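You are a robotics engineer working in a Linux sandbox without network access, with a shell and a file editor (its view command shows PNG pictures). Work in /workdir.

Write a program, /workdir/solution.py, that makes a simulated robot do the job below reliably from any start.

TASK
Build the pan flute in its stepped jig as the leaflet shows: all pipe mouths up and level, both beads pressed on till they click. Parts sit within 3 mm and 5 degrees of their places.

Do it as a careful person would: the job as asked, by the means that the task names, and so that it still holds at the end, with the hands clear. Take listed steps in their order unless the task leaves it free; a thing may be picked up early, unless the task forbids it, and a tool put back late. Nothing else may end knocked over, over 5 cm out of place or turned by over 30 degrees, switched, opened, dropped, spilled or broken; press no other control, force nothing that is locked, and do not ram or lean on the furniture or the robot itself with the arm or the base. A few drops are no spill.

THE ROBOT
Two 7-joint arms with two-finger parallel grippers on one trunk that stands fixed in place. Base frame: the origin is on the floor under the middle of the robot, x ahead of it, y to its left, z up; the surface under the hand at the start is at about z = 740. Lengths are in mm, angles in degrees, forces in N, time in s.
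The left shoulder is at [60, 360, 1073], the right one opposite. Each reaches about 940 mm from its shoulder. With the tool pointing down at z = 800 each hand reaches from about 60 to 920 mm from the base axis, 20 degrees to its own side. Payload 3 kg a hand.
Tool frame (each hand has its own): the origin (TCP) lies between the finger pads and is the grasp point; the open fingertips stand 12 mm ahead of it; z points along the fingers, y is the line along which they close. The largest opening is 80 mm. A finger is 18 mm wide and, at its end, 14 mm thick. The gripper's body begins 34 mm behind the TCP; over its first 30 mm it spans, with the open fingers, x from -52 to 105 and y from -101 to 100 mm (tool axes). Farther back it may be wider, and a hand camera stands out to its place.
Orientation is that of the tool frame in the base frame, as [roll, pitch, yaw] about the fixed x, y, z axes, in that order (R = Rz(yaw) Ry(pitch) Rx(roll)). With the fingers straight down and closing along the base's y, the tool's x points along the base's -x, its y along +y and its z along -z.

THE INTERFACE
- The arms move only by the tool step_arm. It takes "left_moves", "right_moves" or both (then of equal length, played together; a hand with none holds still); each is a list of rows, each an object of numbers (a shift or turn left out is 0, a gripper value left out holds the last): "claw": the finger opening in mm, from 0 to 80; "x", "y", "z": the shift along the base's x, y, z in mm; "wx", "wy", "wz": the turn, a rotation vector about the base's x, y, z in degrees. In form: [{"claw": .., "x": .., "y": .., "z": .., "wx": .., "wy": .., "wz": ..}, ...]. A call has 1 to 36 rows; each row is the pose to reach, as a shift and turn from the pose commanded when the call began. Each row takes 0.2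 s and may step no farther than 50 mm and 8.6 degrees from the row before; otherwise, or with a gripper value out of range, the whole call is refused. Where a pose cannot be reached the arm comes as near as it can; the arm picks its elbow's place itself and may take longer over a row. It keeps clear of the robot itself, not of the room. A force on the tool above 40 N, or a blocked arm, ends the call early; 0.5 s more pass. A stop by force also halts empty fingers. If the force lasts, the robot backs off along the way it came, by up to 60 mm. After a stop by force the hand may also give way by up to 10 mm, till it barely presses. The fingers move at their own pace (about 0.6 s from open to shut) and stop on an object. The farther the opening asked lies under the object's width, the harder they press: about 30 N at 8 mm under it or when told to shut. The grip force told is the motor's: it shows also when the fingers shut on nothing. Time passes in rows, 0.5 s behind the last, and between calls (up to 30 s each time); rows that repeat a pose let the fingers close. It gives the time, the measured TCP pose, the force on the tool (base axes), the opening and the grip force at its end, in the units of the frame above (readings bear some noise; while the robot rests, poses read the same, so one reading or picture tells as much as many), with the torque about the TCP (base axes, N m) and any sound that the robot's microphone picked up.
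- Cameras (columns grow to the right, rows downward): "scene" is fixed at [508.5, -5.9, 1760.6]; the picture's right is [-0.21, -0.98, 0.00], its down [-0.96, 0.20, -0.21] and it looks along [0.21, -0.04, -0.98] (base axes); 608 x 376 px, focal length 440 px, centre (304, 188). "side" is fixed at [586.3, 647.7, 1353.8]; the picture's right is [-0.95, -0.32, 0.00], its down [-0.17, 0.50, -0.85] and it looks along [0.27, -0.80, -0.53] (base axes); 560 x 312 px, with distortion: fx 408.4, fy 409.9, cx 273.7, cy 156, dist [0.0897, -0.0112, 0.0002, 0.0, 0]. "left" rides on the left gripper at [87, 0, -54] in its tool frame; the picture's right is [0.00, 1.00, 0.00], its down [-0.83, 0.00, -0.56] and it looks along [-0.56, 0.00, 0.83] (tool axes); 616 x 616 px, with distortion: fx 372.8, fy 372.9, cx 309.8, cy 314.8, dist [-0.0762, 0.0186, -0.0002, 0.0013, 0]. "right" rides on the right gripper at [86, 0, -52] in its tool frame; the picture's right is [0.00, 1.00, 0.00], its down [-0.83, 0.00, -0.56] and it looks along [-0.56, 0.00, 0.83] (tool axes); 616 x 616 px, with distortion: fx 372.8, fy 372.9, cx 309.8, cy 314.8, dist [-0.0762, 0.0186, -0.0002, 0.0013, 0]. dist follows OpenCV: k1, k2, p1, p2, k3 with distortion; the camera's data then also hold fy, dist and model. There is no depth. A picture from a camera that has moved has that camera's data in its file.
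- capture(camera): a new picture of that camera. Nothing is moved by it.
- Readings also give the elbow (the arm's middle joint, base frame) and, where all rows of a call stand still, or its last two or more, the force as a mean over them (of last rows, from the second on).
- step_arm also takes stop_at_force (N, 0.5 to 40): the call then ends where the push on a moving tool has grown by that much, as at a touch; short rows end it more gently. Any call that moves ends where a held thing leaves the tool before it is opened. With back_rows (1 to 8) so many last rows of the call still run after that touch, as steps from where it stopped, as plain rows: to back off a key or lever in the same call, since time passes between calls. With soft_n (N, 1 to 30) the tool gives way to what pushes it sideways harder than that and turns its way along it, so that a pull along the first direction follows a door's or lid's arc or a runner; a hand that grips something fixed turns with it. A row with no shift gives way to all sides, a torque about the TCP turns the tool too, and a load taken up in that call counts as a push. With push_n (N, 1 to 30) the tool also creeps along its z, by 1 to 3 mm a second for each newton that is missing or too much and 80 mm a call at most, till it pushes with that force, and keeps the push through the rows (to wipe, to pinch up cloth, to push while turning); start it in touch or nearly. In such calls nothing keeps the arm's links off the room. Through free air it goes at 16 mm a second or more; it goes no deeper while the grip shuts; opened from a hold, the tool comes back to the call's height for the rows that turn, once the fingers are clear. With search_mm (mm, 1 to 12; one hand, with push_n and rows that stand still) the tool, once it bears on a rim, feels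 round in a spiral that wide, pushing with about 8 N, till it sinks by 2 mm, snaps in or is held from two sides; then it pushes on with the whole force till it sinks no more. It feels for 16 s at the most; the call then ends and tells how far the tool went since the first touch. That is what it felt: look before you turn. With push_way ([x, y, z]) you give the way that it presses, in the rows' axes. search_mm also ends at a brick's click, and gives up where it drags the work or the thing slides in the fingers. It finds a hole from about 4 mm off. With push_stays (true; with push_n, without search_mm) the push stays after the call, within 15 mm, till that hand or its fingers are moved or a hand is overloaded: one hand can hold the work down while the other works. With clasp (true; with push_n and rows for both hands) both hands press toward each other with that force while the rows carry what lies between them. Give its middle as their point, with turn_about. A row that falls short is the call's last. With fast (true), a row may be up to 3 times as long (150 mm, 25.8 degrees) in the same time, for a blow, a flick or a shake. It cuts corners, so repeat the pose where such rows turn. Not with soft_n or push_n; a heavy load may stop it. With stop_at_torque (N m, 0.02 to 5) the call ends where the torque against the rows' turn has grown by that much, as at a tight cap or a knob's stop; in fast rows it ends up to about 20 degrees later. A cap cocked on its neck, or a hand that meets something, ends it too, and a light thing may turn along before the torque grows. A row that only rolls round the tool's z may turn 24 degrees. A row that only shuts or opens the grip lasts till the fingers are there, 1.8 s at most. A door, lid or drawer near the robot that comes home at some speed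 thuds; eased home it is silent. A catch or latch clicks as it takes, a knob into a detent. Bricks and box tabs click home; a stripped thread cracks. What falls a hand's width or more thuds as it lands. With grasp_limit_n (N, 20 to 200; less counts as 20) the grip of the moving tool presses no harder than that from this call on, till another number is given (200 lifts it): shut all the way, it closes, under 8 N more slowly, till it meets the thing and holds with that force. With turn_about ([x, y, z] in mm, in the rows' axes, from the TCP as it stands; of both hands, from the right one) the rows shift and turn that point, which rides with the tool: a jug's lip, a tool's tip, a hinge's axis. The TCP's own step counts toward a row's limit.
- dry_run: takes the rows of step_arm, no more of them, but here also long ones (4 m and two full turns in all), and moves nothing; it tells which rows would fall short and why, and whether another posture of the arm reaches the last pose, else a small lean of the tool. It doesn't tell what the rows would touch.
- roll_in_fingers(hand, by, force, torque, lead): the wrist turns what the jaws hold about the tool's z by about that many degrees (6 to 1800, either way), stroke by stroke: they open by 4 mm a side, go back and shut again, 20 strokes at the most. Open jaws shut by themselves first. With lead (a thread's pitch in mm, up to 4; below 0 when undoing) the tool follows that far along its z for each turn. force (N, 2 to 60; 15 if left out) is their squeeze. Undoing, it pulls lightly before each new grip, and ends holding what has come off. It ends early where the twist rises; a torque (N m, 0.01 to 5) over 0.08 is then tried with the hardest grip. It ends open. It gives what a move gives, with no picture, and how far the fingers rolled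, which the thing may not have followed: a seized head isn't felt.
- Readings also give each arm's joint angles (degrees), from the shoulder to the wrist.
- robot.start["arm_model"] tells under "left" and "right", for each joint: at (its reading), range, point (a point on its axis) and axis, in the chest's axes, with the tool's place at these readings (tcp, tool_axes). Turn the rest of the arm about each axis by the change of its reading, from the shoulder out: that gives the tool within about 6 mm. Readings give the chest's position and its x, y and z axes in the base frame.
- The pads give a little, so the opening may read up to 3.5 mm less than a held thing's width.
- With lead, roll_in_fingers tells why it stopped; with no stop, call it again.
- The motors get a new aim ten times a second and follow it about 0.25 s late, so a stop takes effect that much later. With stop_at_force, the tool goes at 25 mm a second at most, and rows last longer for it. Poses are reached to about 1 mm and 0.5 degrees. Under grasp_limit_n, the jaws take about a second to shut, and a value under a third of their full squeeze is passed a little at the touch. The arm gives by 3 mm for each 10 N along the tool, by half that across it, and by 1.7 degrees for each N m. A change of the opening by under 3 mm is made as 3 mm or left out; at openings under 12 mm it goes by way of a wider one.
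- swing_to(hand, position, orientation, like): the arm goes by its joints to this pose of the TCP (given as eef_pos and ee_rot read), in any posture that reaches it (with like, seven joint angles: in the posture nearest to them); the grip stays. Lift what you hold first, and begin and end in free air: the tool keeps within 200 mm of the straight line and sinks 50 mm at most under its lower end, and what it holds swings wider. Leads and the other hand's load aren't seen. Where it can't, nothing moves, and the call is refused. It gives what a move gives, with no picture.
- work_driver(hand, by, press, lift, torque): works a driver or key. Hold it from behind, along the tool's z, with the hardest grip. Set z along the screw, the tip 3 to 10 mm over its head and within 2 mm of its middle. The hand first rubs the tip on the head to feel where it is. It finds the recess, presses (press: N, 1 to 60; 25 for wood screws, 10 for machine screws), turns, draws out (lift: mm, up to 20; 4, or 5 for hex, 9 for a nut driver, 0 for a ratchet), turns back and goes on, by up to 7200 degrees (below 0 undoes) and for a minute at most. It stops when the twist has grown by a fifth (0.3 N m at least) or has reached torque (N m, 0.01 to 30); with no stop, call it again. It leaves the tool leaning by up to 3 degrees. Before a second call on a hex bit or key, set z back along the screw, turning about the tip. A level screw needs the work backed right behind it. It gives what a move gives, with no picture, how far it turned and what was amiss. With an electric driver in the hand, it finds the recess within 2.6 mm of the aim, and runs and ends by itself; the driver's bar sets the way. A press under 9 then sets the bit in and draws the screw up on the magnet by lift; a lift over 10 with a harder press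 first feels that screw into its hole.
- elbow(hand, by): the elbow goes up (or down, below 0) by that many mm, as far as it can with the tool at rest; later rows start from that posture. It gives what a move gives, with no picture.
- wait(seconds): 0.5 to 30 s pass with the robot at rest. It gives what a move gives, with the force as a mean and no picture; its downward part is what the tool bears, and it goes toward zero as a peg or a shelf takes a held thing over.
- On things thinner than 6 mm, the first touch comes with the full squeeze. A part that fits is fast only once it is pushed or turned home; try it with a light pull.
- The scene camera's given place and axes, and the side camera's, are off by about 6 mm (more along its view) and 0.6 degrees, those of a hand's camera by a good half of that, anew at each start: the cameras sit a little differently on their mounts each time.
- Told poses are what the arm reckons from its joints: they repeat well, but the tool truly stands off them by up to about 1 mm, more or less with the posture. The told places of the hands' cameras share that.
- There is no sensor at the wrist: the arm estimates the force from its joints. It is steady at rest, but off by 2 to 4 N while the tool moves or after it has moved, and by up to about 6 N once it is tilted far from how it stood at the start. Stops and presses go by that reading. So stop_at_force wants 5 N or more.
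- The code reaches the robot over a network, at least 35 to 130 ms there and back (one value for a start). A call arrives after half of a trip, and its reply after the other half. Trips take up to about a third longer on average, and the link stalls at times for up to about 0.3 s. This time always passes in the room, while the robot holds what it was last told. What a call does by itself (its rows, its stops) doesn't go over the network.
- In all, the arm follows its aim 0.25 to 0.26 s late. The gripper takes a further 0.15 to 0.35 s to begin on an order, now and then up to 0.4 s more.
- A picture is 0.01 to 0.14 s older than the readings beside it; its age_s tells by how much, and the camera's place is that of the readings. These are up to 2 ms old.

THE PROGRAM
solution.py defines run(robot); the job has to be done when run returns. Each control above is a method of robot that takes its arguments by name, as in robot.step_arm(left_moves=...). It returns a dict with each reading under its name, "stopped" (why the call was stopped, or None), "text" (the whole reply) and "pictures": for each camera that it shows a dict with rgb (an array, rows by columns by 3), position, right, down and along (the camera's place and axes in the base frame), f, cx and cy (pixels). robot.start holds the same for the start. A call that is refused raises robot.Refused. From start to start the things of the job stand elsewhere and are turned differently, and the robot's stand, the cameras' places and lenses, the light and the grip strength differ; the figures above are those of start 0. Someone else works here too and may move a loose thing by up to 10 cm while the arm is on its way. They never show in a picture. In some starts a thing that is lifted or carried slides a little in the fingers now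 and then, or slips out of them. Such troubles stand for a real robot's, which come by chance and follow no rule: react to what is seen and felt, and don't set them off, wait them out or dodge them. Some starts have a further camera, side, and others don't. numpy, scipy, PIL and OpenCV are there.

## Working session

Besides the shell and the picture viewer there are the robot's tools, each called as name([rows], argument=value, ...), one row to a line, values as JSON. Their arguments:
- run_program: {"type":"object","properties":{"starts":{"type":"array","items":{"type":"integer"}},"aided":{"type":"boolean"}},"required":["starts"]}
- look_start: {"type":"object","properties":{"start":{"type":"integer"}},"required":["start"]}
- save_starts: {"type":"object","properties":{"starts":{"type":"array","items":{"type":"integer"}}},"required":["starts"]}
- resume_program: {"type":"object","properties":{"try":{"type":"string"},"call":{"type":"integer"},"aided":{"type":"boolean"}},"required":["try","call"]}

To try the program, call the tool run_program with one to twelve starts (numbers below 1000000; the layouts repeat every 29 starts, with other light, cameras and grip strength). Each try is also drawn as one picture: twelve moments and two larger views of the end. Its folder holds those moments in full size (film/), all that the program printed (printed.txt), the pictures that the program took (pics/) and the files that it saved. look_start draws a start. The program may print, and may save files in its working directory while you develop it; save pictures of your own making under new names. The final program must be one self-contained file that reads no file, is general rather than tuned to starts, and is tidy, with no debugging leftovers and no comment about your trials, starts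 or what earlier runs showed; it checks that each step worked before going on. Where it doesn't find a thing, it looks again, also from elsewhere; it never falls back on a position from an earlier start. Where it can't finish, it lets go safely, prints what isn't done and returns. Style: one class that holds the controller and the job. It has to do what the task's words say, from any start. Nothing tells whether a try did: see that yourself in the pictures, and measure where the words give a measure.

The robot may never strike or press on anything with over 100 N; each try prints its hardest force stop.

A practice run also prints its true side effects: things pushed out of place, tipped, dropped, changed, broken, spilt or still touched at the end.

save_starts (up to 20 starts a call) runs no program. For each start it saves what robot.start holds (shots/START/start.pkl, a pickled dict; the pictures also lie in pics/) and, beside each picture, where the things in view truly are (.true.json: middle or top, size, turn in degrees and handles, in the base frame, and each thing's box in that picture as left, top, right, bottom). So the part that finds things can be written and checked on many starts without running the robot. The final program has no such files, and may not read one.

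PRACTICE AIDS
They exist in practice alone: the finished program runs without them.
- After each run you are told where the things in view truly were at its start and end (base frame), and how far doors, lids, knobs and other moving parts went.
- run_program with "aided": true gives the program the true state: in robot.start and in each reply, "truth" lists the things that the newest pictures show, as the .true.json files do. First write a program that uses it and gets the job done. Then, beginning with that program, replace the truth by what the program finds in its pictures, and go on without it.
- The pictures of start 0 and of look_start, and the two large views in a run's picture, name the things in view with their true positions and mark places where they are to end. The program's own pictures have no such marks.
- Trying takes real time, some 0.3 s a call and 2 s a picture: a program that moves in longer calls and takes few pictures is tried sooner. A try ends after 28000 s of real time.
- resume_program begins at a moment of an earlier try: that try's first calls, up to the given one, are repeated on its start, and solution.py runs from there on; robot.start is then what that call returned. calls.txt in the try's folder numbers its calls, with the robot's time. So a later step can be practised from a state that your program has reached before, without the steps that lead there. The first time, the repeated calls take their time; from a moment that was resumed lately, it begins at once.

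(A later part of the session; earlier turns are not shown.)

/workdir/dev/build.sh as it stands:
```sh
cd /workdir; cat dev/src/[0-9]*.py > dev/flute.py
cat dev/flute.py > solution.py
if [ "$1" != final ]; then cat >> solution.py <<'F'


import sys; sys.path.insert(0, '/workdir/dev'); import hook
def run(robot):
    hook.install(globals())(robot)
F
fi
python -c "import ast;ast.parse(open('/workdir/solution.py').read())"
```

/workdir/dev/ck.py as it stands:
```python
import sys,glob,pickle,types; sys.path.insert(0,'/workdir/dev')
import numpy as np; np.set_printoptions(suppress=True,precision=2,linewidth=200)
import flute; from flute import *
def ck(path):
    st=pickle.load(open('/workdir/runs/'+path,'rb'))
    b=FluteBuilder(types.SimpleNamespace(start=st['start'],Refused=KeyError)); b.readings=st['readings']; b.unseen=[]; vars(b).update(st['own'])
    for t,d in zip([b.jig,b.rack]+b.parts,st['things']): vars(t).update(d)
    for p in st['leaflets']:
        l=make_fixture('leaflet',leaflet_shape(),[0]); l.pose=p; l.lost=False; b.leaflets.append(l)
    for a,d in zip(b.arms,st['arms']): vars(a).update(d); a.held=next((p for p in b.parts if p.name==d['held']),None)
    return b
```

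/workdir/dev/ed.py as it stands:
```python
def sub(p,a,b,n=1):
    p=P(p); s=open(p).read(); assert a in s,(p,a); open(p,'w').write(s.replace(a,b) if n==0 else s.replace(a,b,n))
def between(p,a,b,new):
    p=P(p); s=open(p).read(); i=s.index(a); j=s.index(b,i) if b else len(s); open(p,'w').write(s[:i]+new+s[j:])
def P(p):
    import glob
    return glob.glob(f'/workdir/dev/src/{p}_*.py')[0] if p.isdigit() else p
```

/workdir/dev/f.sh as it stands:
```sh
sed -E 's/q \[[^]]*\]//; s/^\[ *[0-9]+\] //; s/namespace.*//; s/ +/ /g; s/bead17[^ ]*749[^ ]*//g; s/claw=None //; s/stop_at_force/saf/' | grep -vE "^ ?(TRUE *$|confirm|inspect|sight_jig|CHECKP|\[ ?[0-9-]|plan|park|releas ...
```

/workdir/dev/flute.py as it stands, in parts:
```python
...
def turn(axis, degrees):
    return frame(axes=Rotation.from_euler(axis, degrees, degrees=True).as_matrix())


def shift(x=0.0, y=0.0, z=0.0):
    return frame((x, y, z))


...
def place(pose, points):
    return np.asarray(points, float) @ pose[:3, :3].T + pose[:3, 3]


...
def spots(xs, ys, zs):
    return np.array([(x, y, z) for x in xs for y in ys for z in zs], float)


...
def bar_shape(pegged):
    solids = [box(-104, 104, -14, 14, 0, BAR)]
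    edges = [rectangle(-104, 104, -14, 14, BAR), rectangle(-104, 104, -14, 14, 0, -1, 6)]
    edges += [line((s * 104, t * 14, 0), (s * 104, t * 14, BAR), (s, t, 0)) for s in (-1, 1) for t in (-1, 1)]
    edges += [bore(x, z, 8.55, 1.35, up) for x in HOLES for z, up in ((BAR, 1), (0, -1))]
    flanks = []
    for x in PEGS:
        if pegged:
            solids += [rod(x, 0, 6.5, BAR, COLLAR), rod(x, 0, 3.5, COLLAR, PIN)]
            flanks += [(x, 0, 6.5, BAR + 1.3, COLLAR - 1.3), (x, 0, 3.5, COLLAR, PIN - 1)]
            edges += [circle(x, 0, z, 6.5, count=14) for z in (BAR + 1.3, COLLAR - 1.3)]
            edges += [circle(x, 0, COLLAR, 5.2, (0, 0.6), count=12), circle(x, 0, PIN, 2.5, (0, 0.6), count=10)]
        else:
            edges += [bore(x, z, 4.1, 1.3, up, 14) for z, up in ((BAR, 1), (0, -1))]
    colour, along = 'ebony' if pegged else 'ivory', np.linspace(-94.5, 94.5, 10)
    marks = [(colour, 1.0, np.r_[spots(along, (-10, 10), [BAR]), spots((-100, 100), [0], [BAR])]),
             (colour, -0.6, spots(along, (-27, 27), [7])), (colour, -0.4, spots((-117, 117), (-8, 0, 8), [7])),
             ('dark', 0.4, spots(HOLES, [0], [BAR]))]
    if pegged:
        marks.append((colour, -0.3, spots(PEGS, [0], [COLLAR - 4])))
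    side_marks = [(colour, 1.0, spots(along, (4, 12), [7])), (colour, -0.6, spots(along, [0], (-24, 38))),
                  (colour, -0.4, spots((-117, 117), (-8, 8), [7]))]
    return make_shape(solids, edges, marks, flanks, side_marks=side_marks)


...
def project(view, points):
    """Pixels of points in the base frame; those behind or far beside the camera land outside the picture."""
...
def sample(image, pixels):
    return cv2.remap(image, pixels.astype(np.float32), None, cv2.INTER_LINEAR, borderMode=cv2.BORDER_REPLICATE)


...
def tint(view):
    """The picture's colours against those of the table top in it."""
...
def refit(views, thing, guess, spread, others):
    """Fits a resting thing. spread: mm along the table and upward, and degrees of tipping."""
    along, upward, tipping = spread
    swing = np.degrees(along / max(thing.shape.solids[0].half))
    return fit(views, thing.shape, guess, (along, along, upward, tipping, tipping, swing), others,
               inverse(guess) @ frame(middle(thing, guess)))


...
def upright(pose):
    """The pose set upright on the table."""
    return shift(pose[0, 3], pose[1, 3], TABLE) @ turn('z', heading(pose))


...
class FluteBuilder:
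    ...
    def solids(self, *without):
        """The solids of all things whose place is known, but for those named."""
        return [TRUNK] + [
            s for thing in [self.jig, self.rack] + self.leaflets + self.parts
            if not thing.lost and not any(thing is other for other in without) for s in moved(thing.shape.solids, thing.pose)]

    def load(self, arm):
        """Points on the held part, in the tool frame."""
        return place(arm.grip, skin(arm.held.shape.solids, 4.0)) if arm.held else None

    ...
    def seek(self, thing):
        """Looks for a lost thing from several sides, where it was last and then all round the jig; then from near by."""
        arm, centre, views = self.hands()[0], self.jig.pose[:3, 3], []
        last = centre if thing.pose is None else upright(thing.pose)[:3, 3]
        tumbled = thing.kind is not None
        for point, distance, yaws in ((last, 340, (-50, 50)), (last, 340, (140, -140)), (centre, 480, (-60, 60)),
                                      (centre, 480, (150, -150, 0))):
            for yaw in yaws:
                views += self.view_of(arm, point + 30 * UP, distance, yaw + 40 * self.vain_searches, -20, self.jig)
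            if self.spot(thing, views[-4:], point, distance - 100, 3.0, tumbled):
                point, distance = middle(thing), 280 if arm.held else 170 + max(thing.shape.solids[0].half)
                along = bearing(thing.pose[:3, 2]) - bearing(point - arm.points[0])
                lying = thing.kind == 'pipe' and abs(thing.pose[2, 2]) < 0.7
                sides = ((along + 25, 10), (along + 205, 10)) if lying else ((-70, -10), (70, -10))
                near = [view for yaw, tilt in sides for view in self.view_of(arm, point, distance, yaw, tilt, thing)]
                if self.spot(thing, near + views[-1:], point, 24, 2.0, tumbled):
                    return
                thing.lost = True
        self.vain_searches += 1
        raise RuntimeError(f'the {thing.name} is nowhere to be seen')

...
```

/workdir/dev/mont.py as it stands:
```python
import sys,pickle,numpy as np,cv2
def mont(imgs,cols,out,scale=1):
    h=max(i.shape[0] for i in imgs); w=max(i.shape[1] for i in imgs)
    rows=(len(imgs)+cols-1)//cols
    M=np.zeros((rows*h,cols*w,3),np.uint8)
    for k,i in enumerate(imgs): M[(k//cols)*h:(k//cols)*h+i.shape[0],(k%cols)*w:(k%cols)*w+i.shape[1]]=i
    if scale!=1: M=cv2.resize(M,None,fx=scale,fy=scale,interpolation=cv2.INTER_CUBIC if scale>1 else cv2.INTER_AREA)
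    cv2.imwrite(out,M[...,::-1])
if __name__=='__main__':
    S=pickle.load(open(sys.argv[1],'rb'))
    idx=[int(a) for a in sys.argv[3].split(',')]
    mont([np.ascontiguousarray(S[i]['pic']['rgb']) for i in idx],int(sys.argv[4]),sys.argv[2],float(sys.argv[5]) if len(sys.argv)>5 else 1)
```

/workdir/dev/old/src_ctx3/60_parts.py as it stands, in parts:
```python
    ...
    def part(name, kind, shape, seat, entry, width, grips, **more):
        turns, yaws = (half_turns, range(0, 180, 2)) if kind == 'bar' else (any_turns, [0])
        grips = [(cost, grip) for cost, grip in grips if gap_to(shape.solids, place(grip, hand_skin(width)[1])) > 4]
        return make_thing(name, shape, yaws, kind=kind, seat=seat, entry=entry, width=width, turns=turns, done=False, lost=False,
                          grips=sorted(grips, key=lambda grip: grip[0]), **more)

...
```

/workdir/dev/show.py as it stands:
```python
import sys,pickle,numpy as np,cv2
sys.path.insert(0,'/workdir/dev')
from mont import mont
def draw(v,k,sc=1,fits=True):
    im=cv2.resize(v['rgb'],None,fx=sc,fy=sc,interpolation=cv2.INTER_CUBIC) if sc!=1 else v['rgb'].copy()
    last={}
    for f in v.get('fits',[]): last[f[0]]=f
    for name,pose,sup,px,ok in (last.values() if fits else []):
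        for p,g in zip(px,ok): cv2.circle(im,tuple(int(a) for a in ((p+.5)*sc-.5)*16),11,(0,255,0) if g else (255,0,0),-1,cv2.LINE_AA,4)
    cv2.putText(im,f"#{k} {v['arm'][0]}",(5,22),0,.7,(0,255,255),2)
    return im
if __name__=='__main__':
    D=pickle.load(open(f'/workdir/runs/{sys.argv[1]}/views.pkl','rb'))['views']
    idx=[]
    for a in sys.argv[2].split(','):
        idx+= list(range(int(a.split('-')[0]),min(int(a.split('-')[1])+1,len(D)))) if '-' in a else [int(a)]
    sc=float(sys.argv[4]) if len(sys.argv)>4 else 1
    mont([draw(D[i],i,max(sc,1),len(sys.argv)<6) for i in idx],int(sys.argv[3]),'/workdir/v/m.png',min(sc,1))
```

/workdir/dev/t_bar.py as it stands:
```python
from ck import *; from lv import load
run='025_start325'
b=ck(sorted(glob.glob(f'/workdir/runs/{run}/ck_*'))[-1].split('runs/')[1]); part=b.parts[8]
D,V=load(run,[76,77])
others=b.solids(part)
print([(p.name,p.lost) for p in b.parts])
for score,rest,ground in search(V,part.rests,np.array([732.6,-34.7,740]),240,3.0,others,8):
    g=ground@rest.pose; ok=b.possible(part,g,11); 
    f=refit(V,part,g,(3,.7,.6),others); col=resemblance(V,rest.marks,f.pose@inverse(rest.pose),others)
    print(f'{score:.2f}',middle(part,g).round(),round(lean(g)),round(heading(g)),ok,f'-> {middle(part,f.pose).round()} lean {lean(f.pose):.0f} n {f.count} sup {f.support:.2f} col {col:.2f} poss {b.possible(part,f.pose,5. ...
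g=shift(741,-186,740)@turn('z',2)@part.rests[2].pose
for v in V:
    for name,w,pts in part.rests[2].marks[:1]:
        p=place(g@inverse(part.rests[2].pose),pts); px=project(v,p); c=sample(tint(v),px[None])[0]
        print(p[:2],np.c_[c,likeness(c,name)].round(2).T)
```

```bash
cd /workdir; python dev/t_bar.py
```

```text
[('pegged bar', False), ('red pipe', np.False_), ('orange pipe', np.False_), ('yellow pipe', np.False_), ('green pipe', np.False_), ('teal pipe', np.False_), ('blue pipe', np.False_), ('purple pipe', np.False_), ('upper bar', True), ('first bead', False), ('second bead', False)]
0.71 [ 964. -269.  801.] 90 -39 True -> [ 967. -262.  801.] lean 90 n 187 sup 0.11 col 0.45 poss True
0.59 [ 736. -182.  770.] 90 -177 True -> [ 740. -185.  769.] lean 90 n 564 sup 0.61 col 0.20 poss True
0.55 [ 745. -191.  754.] 90 -177 True -> [ 739. -185.  754.] lean 90 n 568 sup 0.69 col 0.23 poss True
0.54 [ 748. -185.  756.] 65 3 True -> [ 740. -191.  758.] lean 64 n 524 sup 0.38 col 0.35 poss True
0.51 [ 745. -188.  801.] 90 0 True -> [ 745. -184.  801.] lean 90 n 508 sup 0.44 col 0.05 poss True
0.47 [ 757. -179.  785.] 90 0 True -> [ 756. -184.  784.] lean 90 n 511 sup 0.53 col 0.08 poss True
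0.45 [ 970. -275.  795.] 28 -36 True -> [ 975. -281.  796.] lean 29 n 187 sup 0.51 col 0.45 poss True
0.42 [ 802. -179.  770.] 90 0 True -> [ 800. -183.  770.] lean 90 n 472 sup 0.52 col 0.09 poss True
[[ 646.56 -189.3   756.  ]
 [ 646.56 -189.3   764.  ]] [[ 0.37  0.36  0.31  0.45  0.29  0.59  0.21  0.34  0.13  0.55  0.15  0.54 -0.16 -0.15 -2.02 -2.15 -1.96 -1.85 -0.76 -0.16]
 [-0.2  -0.04 -0.21 -0.33 -0.21 -0.18 -0.21 -0.33 -0.2  -0.2  -0.23 -0.21 -0.13 -0.17  0.25 -0.02 -0.04  0.33 -0.27 -0.07]
 [ 0.27  0.28  0.28  0.31  0.27  0.3   0.26  0.28  0.27  0.19  0.28  0.22  0.16  0.16  0.12  0.07  0.33 -0.03  0.37  0.28]
 [ 0.48  0.06  0.45  0.43  0.4   0.55  0.28  0.34  0.23  0.24  0.28  0.37  0.03  0.04  0.    0.    0.    0.    0.01  0.03]]
[[ 646.56 -189.3   756.  ]
 [ 646.56 -189.3   764.  ]] [[ 0.54  0.52  0.36  0.29  0.14  0.2   0.57  0.55  0.45  0.5   0.45  0.37  0.42  0.4  -0.03  0.34  0.42  0.15  0.37  0.35]
 [-0.09 -0.08 -0.38 -0.42  0.1   0.06 -0.29 -0.3  -0.18 -0.19 -0.19 -0.17 -0.31 -0.31  0.12 -0.11 -0.33 -0.44 -0.04 -0.02]
 [ 0.24  0.24  0.3   0.3   0.26  0.26  0.25  0.25  0.01  0.09  0.09 -0.02  0.26  0.26  0.26  0.28  0.29  0.29  0.25  0.25]
 [ 0.12  0.1   0.19  0.1   0.01  0.02  0.57  0.53  0.02  0.05  0.05  0.01  0.41  0.41  0.01  0.16  0.44  0.06  0.05  0.04]]
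```

```bash
cd /workdir; cat dev/t_drop.py; ls runs | grep 021; cat > dev/t_bar2.py <<'E'
from ck import *; from lv import load
import cv2
run='025_start325'
b=ck(sorted(glob.glob(f'/workdir/runs/{run}/ck_*'))[-1].split('runs/')[1]); part=b.parts[8]
D,V=load(run,[76,77,78,81])
g=shift(741,-186,740)@turn('z',2)@part.rests[2].pose
g=refit(V,part,g,(3,.7,.6),b.solids(part)).pose; print(g.round(2))
ims=[]
for v in V:
    X,Z=np.meshgrid(np.arange(-110,110,.25),np.arange(-4,18,.25)); p=place(g,np.stack([X,0*X+14,Z],-1).reshape(-1,3)).reshape(X.shape+(3,))
    px=project(v,p).astype(np.float32); ims.append(cv2.remap(v.rgb.astype(np.uint8),px[...,0],px[...,1],cv2.INTER_CUBIC))
    for z in (2.5,7,11.5):
        c=sample(tint(v),project(v,place(g,spots(np.linspace(-95,95,40),[14],[z])))[None])[0]; print(v.id,z,np.median(c,0),c.std(0))
cv2.imwrite('v/m.png',np.vstack(ims)[...,::-1])
E
python dev/t_bar2.py
```

```text
import sys,re,time; sys.path.insert(0,'/workdir/dev')
from lv import *; from ck import ck
import flute
def cases(run):
    """after each drop: the part, ids of its two views"""
    L=open(f'/workdir/runs/{run}/log.txt').read().split('\n'); out=[]; cur=None
    for l in L:
        m=re.search(r'\] pick (.*?) namespace',l)
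        if m: cur=[m.group(1),[],False]; out.append(cur)
        if cur and 'claw=40' in l: cur[2]=True
        m=re.search(r'look #(\d+)',l)
        if m and cur and cur[2] and len(cur[1])<2: cur[1].append(int(m.group(1)))
    return [(a,b) for a,b,c in out if c and len(b)==2]
def truth_of(part,V):
    for v in V[::-1]:
        for t in v.d['truth'] or []:
            if 'size' in t and (part.kind=='pipe' and 'pipe' in t['name'] and t['size'][2]==2*part.shape.middle[2] or part.kind=='bar' and part.name.split()[0] in t['name']): return [t]
        if part.kind=='bead':
            b=[t for t in v.d['truth'] or [] if 'bead' in t['name']]
            if len(b)==2: return b
    return []
if __name__=='__main__':
  for run in sys.argv[1:]:
    b=ck(sorted(glob.glob(f'/workdir/runs/{run}/ck_*'))[-1].split('runs/')[1]); P={p.name:p for p in b.parts}
    for name,ids in cases(run):
        D,V=load(run,ids); part=P[name]
        for p in b.parts:
            if not p.lost: p.pose=V[0].d['things'][p.name]
        part.pose=V[0].d['things'][name]; part.lost=True
        if 'pipe' in name or 'upper' in name or 'bead' in name:
            if b.parts[0].lost: b.parts[0].lost=False; b.parts[0].pose=V[0].d['things']['pegged bar']
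            t0=time.time(); ok=b.spot(part,V,upright(part.pose)[:3,3],240,3.0,True)
            T=truth_of(part,V)
            err=min([np.linalg.norm(middle(part)-t['centre']) for t in T],default=-1)
            print(run[-3:],name,ids,'found' if ok else 'NONE ',*((middle(part).round(),'lean',round(lean(part.pose)),'err %.1f'%err,'BAD' if err>5 else '') if ok else ()),'| true',[(t['centre'],t['tilt']) for t in T],'%.1fs'%(time.time()-t0),flush=True)
021_start201
021_start205
021_start209
021_start210
021_start216
021_start223
[[   1.     -0.      0.03  739.41]
 [   0.03    0.01   -1.   -178.77]
 [   0.      1.      0.01  753.99]
 [   0.      0.      0.      1.  ]]
76 2.5 [ 0.54 -0.21  0.29] [1.   0.16 0.12]
76 7 [ 0.27 -0.17  0.26] [0.83 0.18 0.13]
76 11.5 [ 0.55 -0.21  0.28] [0.84 0.14 0.12]
77 2.5 [ 0.61 -0.23  0.29] [0.05 0.03 0.02]
77 7 [ 0.42 -0.18  0.25] [0.16 0.17 0.1 ]
77 11.5 [ 0.64 -0.24  0.29] [0.05 0.02 0.02]
78 2.5 [ 0.64 -0.23  0.29] [0.07 0.03 0.02]
78 7 [ 0.43 -0.18  0.25] [0.15 0.15 0.09]
78 11.5 [ 0.66 -0.23  0.29] [0.06 0.03 0.02]
81 2.5 [ 0.63 -0.23  0.29] [0.04 0.03 0.02]
81 7 [ 0.43 -0.2   0.27] [0.1  0.13 0.07]
81 11.5 [ 0.64 -0.23  0.29] [0.04 0.03 0.02]
```

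View /workdir/v/m.png

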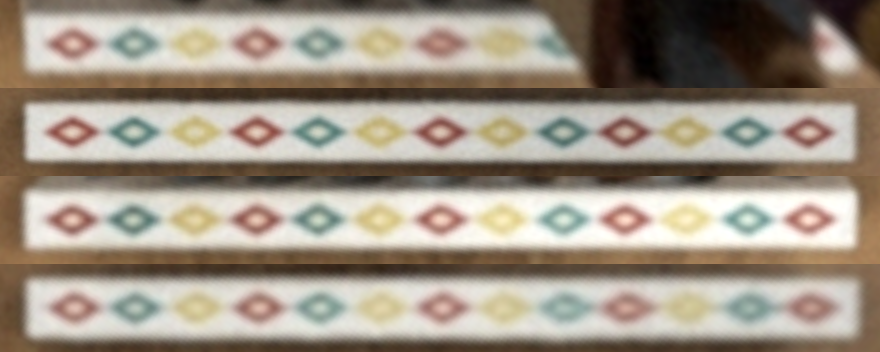

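```bash
cd /workdir; cat > /tmp/e.py <<'E'
import sys; sys.path.insert(0,'dev')
from ed import *
sub('20',"side_marks = [(colour, 1.0, spots(along, (4, 12), [7])), (colour, -0.6, spots(along, [0], (-24, 38))),\n                  (colour, -0.4, spots((-117, 117), (-8, 8), [7]))]",
"side_marks = [(colour, 1.0, spots(np.linspace(-84.3, 84.3, 12), [14], (3.5, 10.5))),\n                  (colour, -0.6, spots(along, [0], (-24, 38))), (colour, -0.4, spots((-117, 117), (-8, 8), [7]))]")
sub('70',"        last = centre if thing.pose is None else upright(thing.pose)[:3, 3]\n        tumbled = thing.kind is not None\n",
"        known, tumbled = thing.pose, thing.kind is not None\n        last = centre if known is None else upright(known)[:3, 3]\n")
sub('70',"                    return\n                thing.lost = True\n        self.vain","                    return\n                thing.pose, thing.lost = known, True\n        self.vain")
E
python /tmp/e.py; sh dev/build.sh; python dev/t_bar.py | head -9 | tail -8; export OMP_NUM_THREADS=1 OPENBLAS_NUM_THREADS=1; grep -n "DROPPED\|TROUBLE\|seek t\|topple t\|rake t" runs/025_start32[16]/printed.txt | cut -c1-150; grep -h "DROPPED.*bar" runs/02[1-5]*/printed.txt | head
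```

```text
0.91 [ 955. -260.  801.] 90 -33 True -> [ 956. -262.  802.] lean 90 n 308 sup 0.10 col 0.89 poss True
0.76 [ 739. -185.  754.] 90 -177 True -> [ 739. -185.  754.] lean 90 n 568 sup 0.68 col 0.89 poss True
0.76 [ 739. -191.  756.] 65 0 True -> [ 732. -192.  758.] lean 64 n 535 sup 0.35 col 0.16 poss True
0.54 [ 817. -182.  754.] 90 -177 True -> [ 820. -183.  754.] lean 90 n 477 sup 0.44 col 0.33 poss True
0.53 [ 751. -185.  770.] 90 0 True -> [ 752. -184.  770.] lean 90 n 501 sup 0.61 col 0.56 poss True
0.52 [ 802. -179.  756.] 65 180 True -> [ 799. -179.  756.] lean 65 n 465 sup 0.25 col 0.53 poss True
0.46 [ 973. -275.  785.] 90 -27 True -> [ 971. -273.  785.] lean 90 n 324 sup 0.11 col 0.46 poss True
0.46 [ 664. -194.  756.] 65 3 True -> [ 658. -195.  758.] lean 64 n 614 sup 0.25 col 0.11 poss True
runs/025_start321/printed.txt:1:DROPPED blue pipe at [685.  47. 843.] t 195.5
runs/025_start321/printed.txt:2:TROUBLE t=200 n=131 blue pipe : the blue pipe slipped out of the fingers
runs/025_start321/printed.txt:3:seek t=201..223 blue pipe
runs/025_start321/printed.txt:4:DROPPED purple pipe at [ 797. -199.  976.] t 263.9
runs/025_start321/printed.txt:5:TROUBLE t=269 n=170 purple pipe : the purple pipe slipped out of the fingers
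runs/025_start321/printed.txt:6:seek t=270..295 purple pipe
runs/025_start321/printed.txt:7:TROUBLE t=295 n=179 purple pipe : no hand can take the purple pipe from where it lies
runs/025_start321/printed.txt:8:seek t=301..323 purple pipe
runs/025_start321/printed.txt:9:TROUBLE t=323 n=188 purple pipe : no hand can take the purple pipe from where it lies
runs/025_start321/printed.txt:10:seek t=329..352 purple pipe
runs/025_start321/printed.txt:11:TROUBLE t=352 n=197 purple pipe : no hand can take the purple pipe from where it lies
runs/025_start321/printed.txt:12:seek t=358..381 purple pipe
runs/025_start321/printed.txt:13:TROUBLE t=381 n=206 purple pipe : no hand can take the purple pipe from where it lies
runs/025_start321/printed.txt:14:seek t=387..409 purple pipe
runs/025_start321/printed.txt:15:TROUBLE t=409 n=215 purple pipe : no hand can take the purple pipe from where it lies
runs/025_start326/printed.txt:1:DROPPED teal pipe at [698.  65. 830.] t 176.7
runs/025_start326/printed.txt:2:DROPPED purple pipe at [ 525.    2. 1016.] t 240.4
runs/025_start326/printed.txt:3:TROUBLE t=246 n=154 purple pipe : the purple pipe slipped out of the fingers
runs/025_start326/printed.txt:4:seek t=248..275 purple pipe
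runs/025_start326/printed.txt:5:seek t=315..340 purple pipe
runs/025_start326/printed.txt:6:rake t=275..404 left purple pipe
runs/025_start326/printed.txt:7:TROUBLE t=443 n=236 purple pipe : the hand met something on its way down
runs/025_start326/printed.txt:8:seek t=444..465 purple pipe
runs/025_start326/printed.txt:9:TROUBLE t=505 n=249 purple pipe : the hand met something on its way down
runs/025_start326/printed.txt:10:seek t=507..528 purple pipe
runs/025_start326/printed.txt:12:seek t=583..609 purple pipe
runs/025_start326/printed.txt:13:DROPPED upper bar at [264. 150. 786.] t 683.6
runs/025_start326/printed.txt:14:TROUBLE t=688 n=321 upper bar : the upper bar slipped out of the fingers
runs/025_start326/printed.txt:15:seek t=690..712 upper bar
runs/025_start326/printed.txt:16:TROUBLE t=751 n=350 first bead : the first bead is not where it was
runs/025_start326/printed.txt:17:seek t=753..775 first bead
runs/025_start326/printed.txt:18:TROUBLE t=810 n=381 second bead : the second bead is not where it was
runs/025_start326/printed.txt:19:seek t=812..836 second bead
DROPPED pegged bar at [ 573. -116.  892.] t 59.0
DROPPED upper bar at [ 699. -202.  970.] t 354.2
DROPPED upper bar at [264. 150. 786.] t 683.6
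DROPPED pegged bar at [ 723. -109.  869.] t 48.7
```

```bash
cd /workdir; grep -n "TROUBLE" runs/025_start326/log.txt | cut -c1-120; n=$(grep -n "TROUBLE the hand met" runs/025_start326/log.txt | head -1 | cut -d: -f1); sed -n "$((n-24)),$((n+1))p" runs/025_start326/log.txt | sh dev/f.sh 230
```

```text
654:[  330] TROUBLE the purple pipe slipped out of the fingers
914:[  568] TROUBLE the hand met something on its way down
979:[  676] TROUBLE the hand met something on its way down
1242:[  899] TROUBLE the upper bar slipped out of the fingers
1365:[  984] TROUBLE the first bead is not where it was
1490:[ 1067] TROUBLE the second bead is not where it was
move_aside purple pipe
free_places purple pipe [0. 0. 0.]
free_places -> [..] 9.6s
free_places purple pipe [ 0. 35.5 8. ]
free_places -> [..] 35.5s
pick purple pipe 
travel left [506.7 -96.1 809.6] 25
 play l n=25 claw=25 t=439.6 at [507. -96.2 809.7] err [ 0.3 -0.1 0.1 0.1 0.1 0. ] F [-1.1, -0.7, 0.6] gap 25.0 0.1 
 TRUE pipe71:[496,-97,748]/90  
 look #75
 fit purple pipe [75] sup 0.86 n 131 at [460.7 -98.5 747.9] 91.8 d [-0.78 -0.91 0.41 0. -0.08 -0.18] 0.0s
 play l n=1 t=440.6 at [505.6 -97. 800. ] err [-0.3 0.1 0.4 0.1 0.2 0.3] F [0.5, -1.3, 0.0] gap 25.0 0.1 
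 play l n=9 {'saf': 8} t=442.9 at [505.6 -97.1 767.1] err [-0.3 -0. 12.1 0.2 0.2 0.2] F [0.5, -1.1, 1.9] gap 25.0 0.0 {'stopped in row 8 (left hand)': "the force on the tool changed by as much as was asked; the commanded pose now 
pick RAISED the hand met something on its way down
move_aside RAISED the hand met something on its way down
fetch RAISED the hand met something on its way down
TROUBLE the hand met something on its way down
 play l n=5 t=444.5 at [505.5 -96.9 822.3] err [-0.1 0.2 0.2 -0.1 -0. -0. ] F [0.4, -1.8, -0.6] gap 25.0 0.1 
```

```bash
cd /workdir; grep -n "stopped in row" runs/025_start326/log.txt | grep "t=44[0-9]\|t=50[0-9]" | cut -c1-700; n=979; sed -n "$((n-14)),$((n+1))p" runs/025_start326/log.txt | sh dev/f.sh 170;  python dev/show.py 025_start326 75,80 2 1
```

```text
910:[  568]   play l n=9 claw=None {'stop_at_force': 8} t=442.9 at [505.6 -97.1 767.1] err [-0.3 -0.  12.1  0.2  0.2  0.2] F [0.5, -1.1, 1.9] gap 25.0 0.0 q [  46   41    0  108  -10   27 -123]  {'stopped in row 8 (left hand)': "the force on the tool changed by as much as was asked; the commanded pose now lies on the row's line, as far along as the tool got"}
975:[  676]   play l n=9 claw=None {'stop_at_force': 8} t=505.4 at [506.5 -96.  767.9] err [ 0.9 -0.2 12.7  0.  -0.1 -0.1] F [1.1, -1.6, 1.3] gap 25.0 0.1 q [ 62  43 -16 108  13  27  41]  {'stopped in row 8 (left hand)': "the force on the tool changed by as much as was asked; the commanded pose now lies on the row's line, as far along as the tool got"}
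pick purple pipe 
travel left [505.9 -96.6 809.8] 25
 play l n=29 claw=25 t=502.1 at [506.1 -96.3 809.1] err [ 0.2 0.3 -0.7 -0. 0.1 -0.1] F [1.1, -1.3, 0.7] gap 25.0 0.1 
 TRUE pipe71:[496,-97,748]/90  
 look #80
 fit purple pipe [80] sup 0.91 n 83 at [460.3 -97.2 748.3] 91.7 d [-0.29 0.81 0.38 -0.01 0.22 0.12] 0.0s
 play l n=1 t=503.1 at [506.2 -95.4 800. ] err [ 0.6 0.4 0.4 0. -0.1 -0.2] F [1.7, -2.3, 0.0] gap 25.0 0.1 
 play l n=9 {'saf': 8} t=505.4 at [506.5 -96. 767.9] err [ 0.9 -0.2 12.7 0. -0.1 -0.1] F [1.1, -1.6, 1.3] gap 25.0 0.1 {'stopped in row 8 (left hand)': "the force on the 
pick RAISED the hand met something on its way down
move_aside RAISED the hand met something on its way down
fetch RAISED the hand met something on its way down
TROUBLE the hand met something on its way down
 play l n=5 t=507.0 at [505.9 -95.5 822.6] err [-0.6 0.5 -0.3 0.2 0.3 -0.1] F [-1.5, -1.4, -1.7] gap 25.0 0.1 
```

View /workdir/v/m.png

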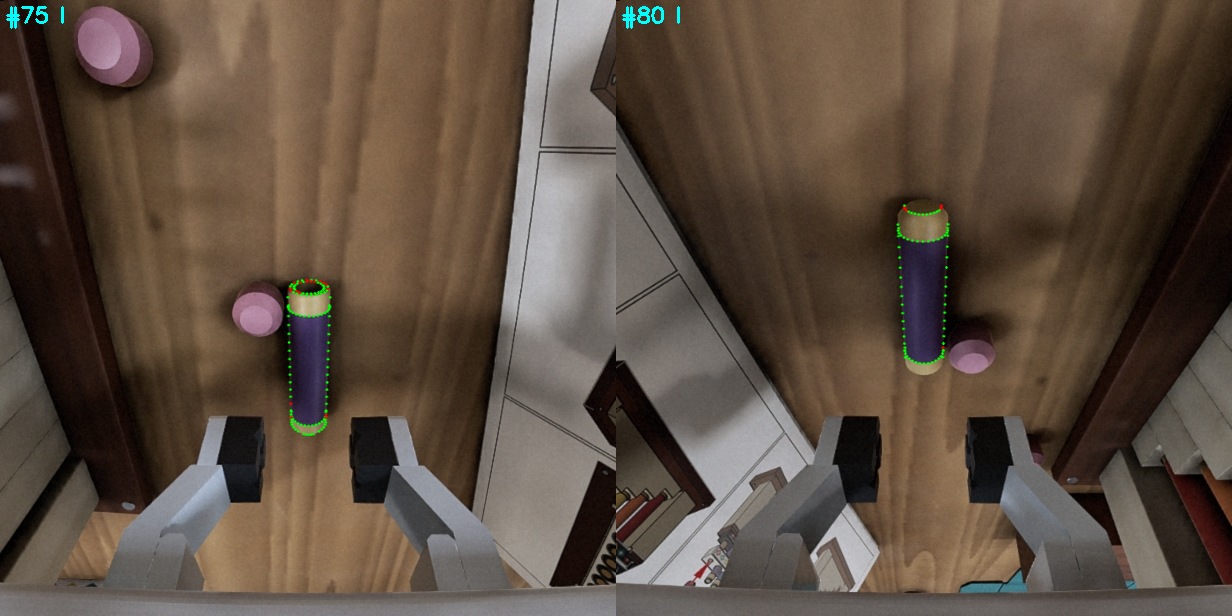

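```bash
cd /workdir; rm dev/faults.txt; sh dev/build.sh
```

```text
(no output)
```

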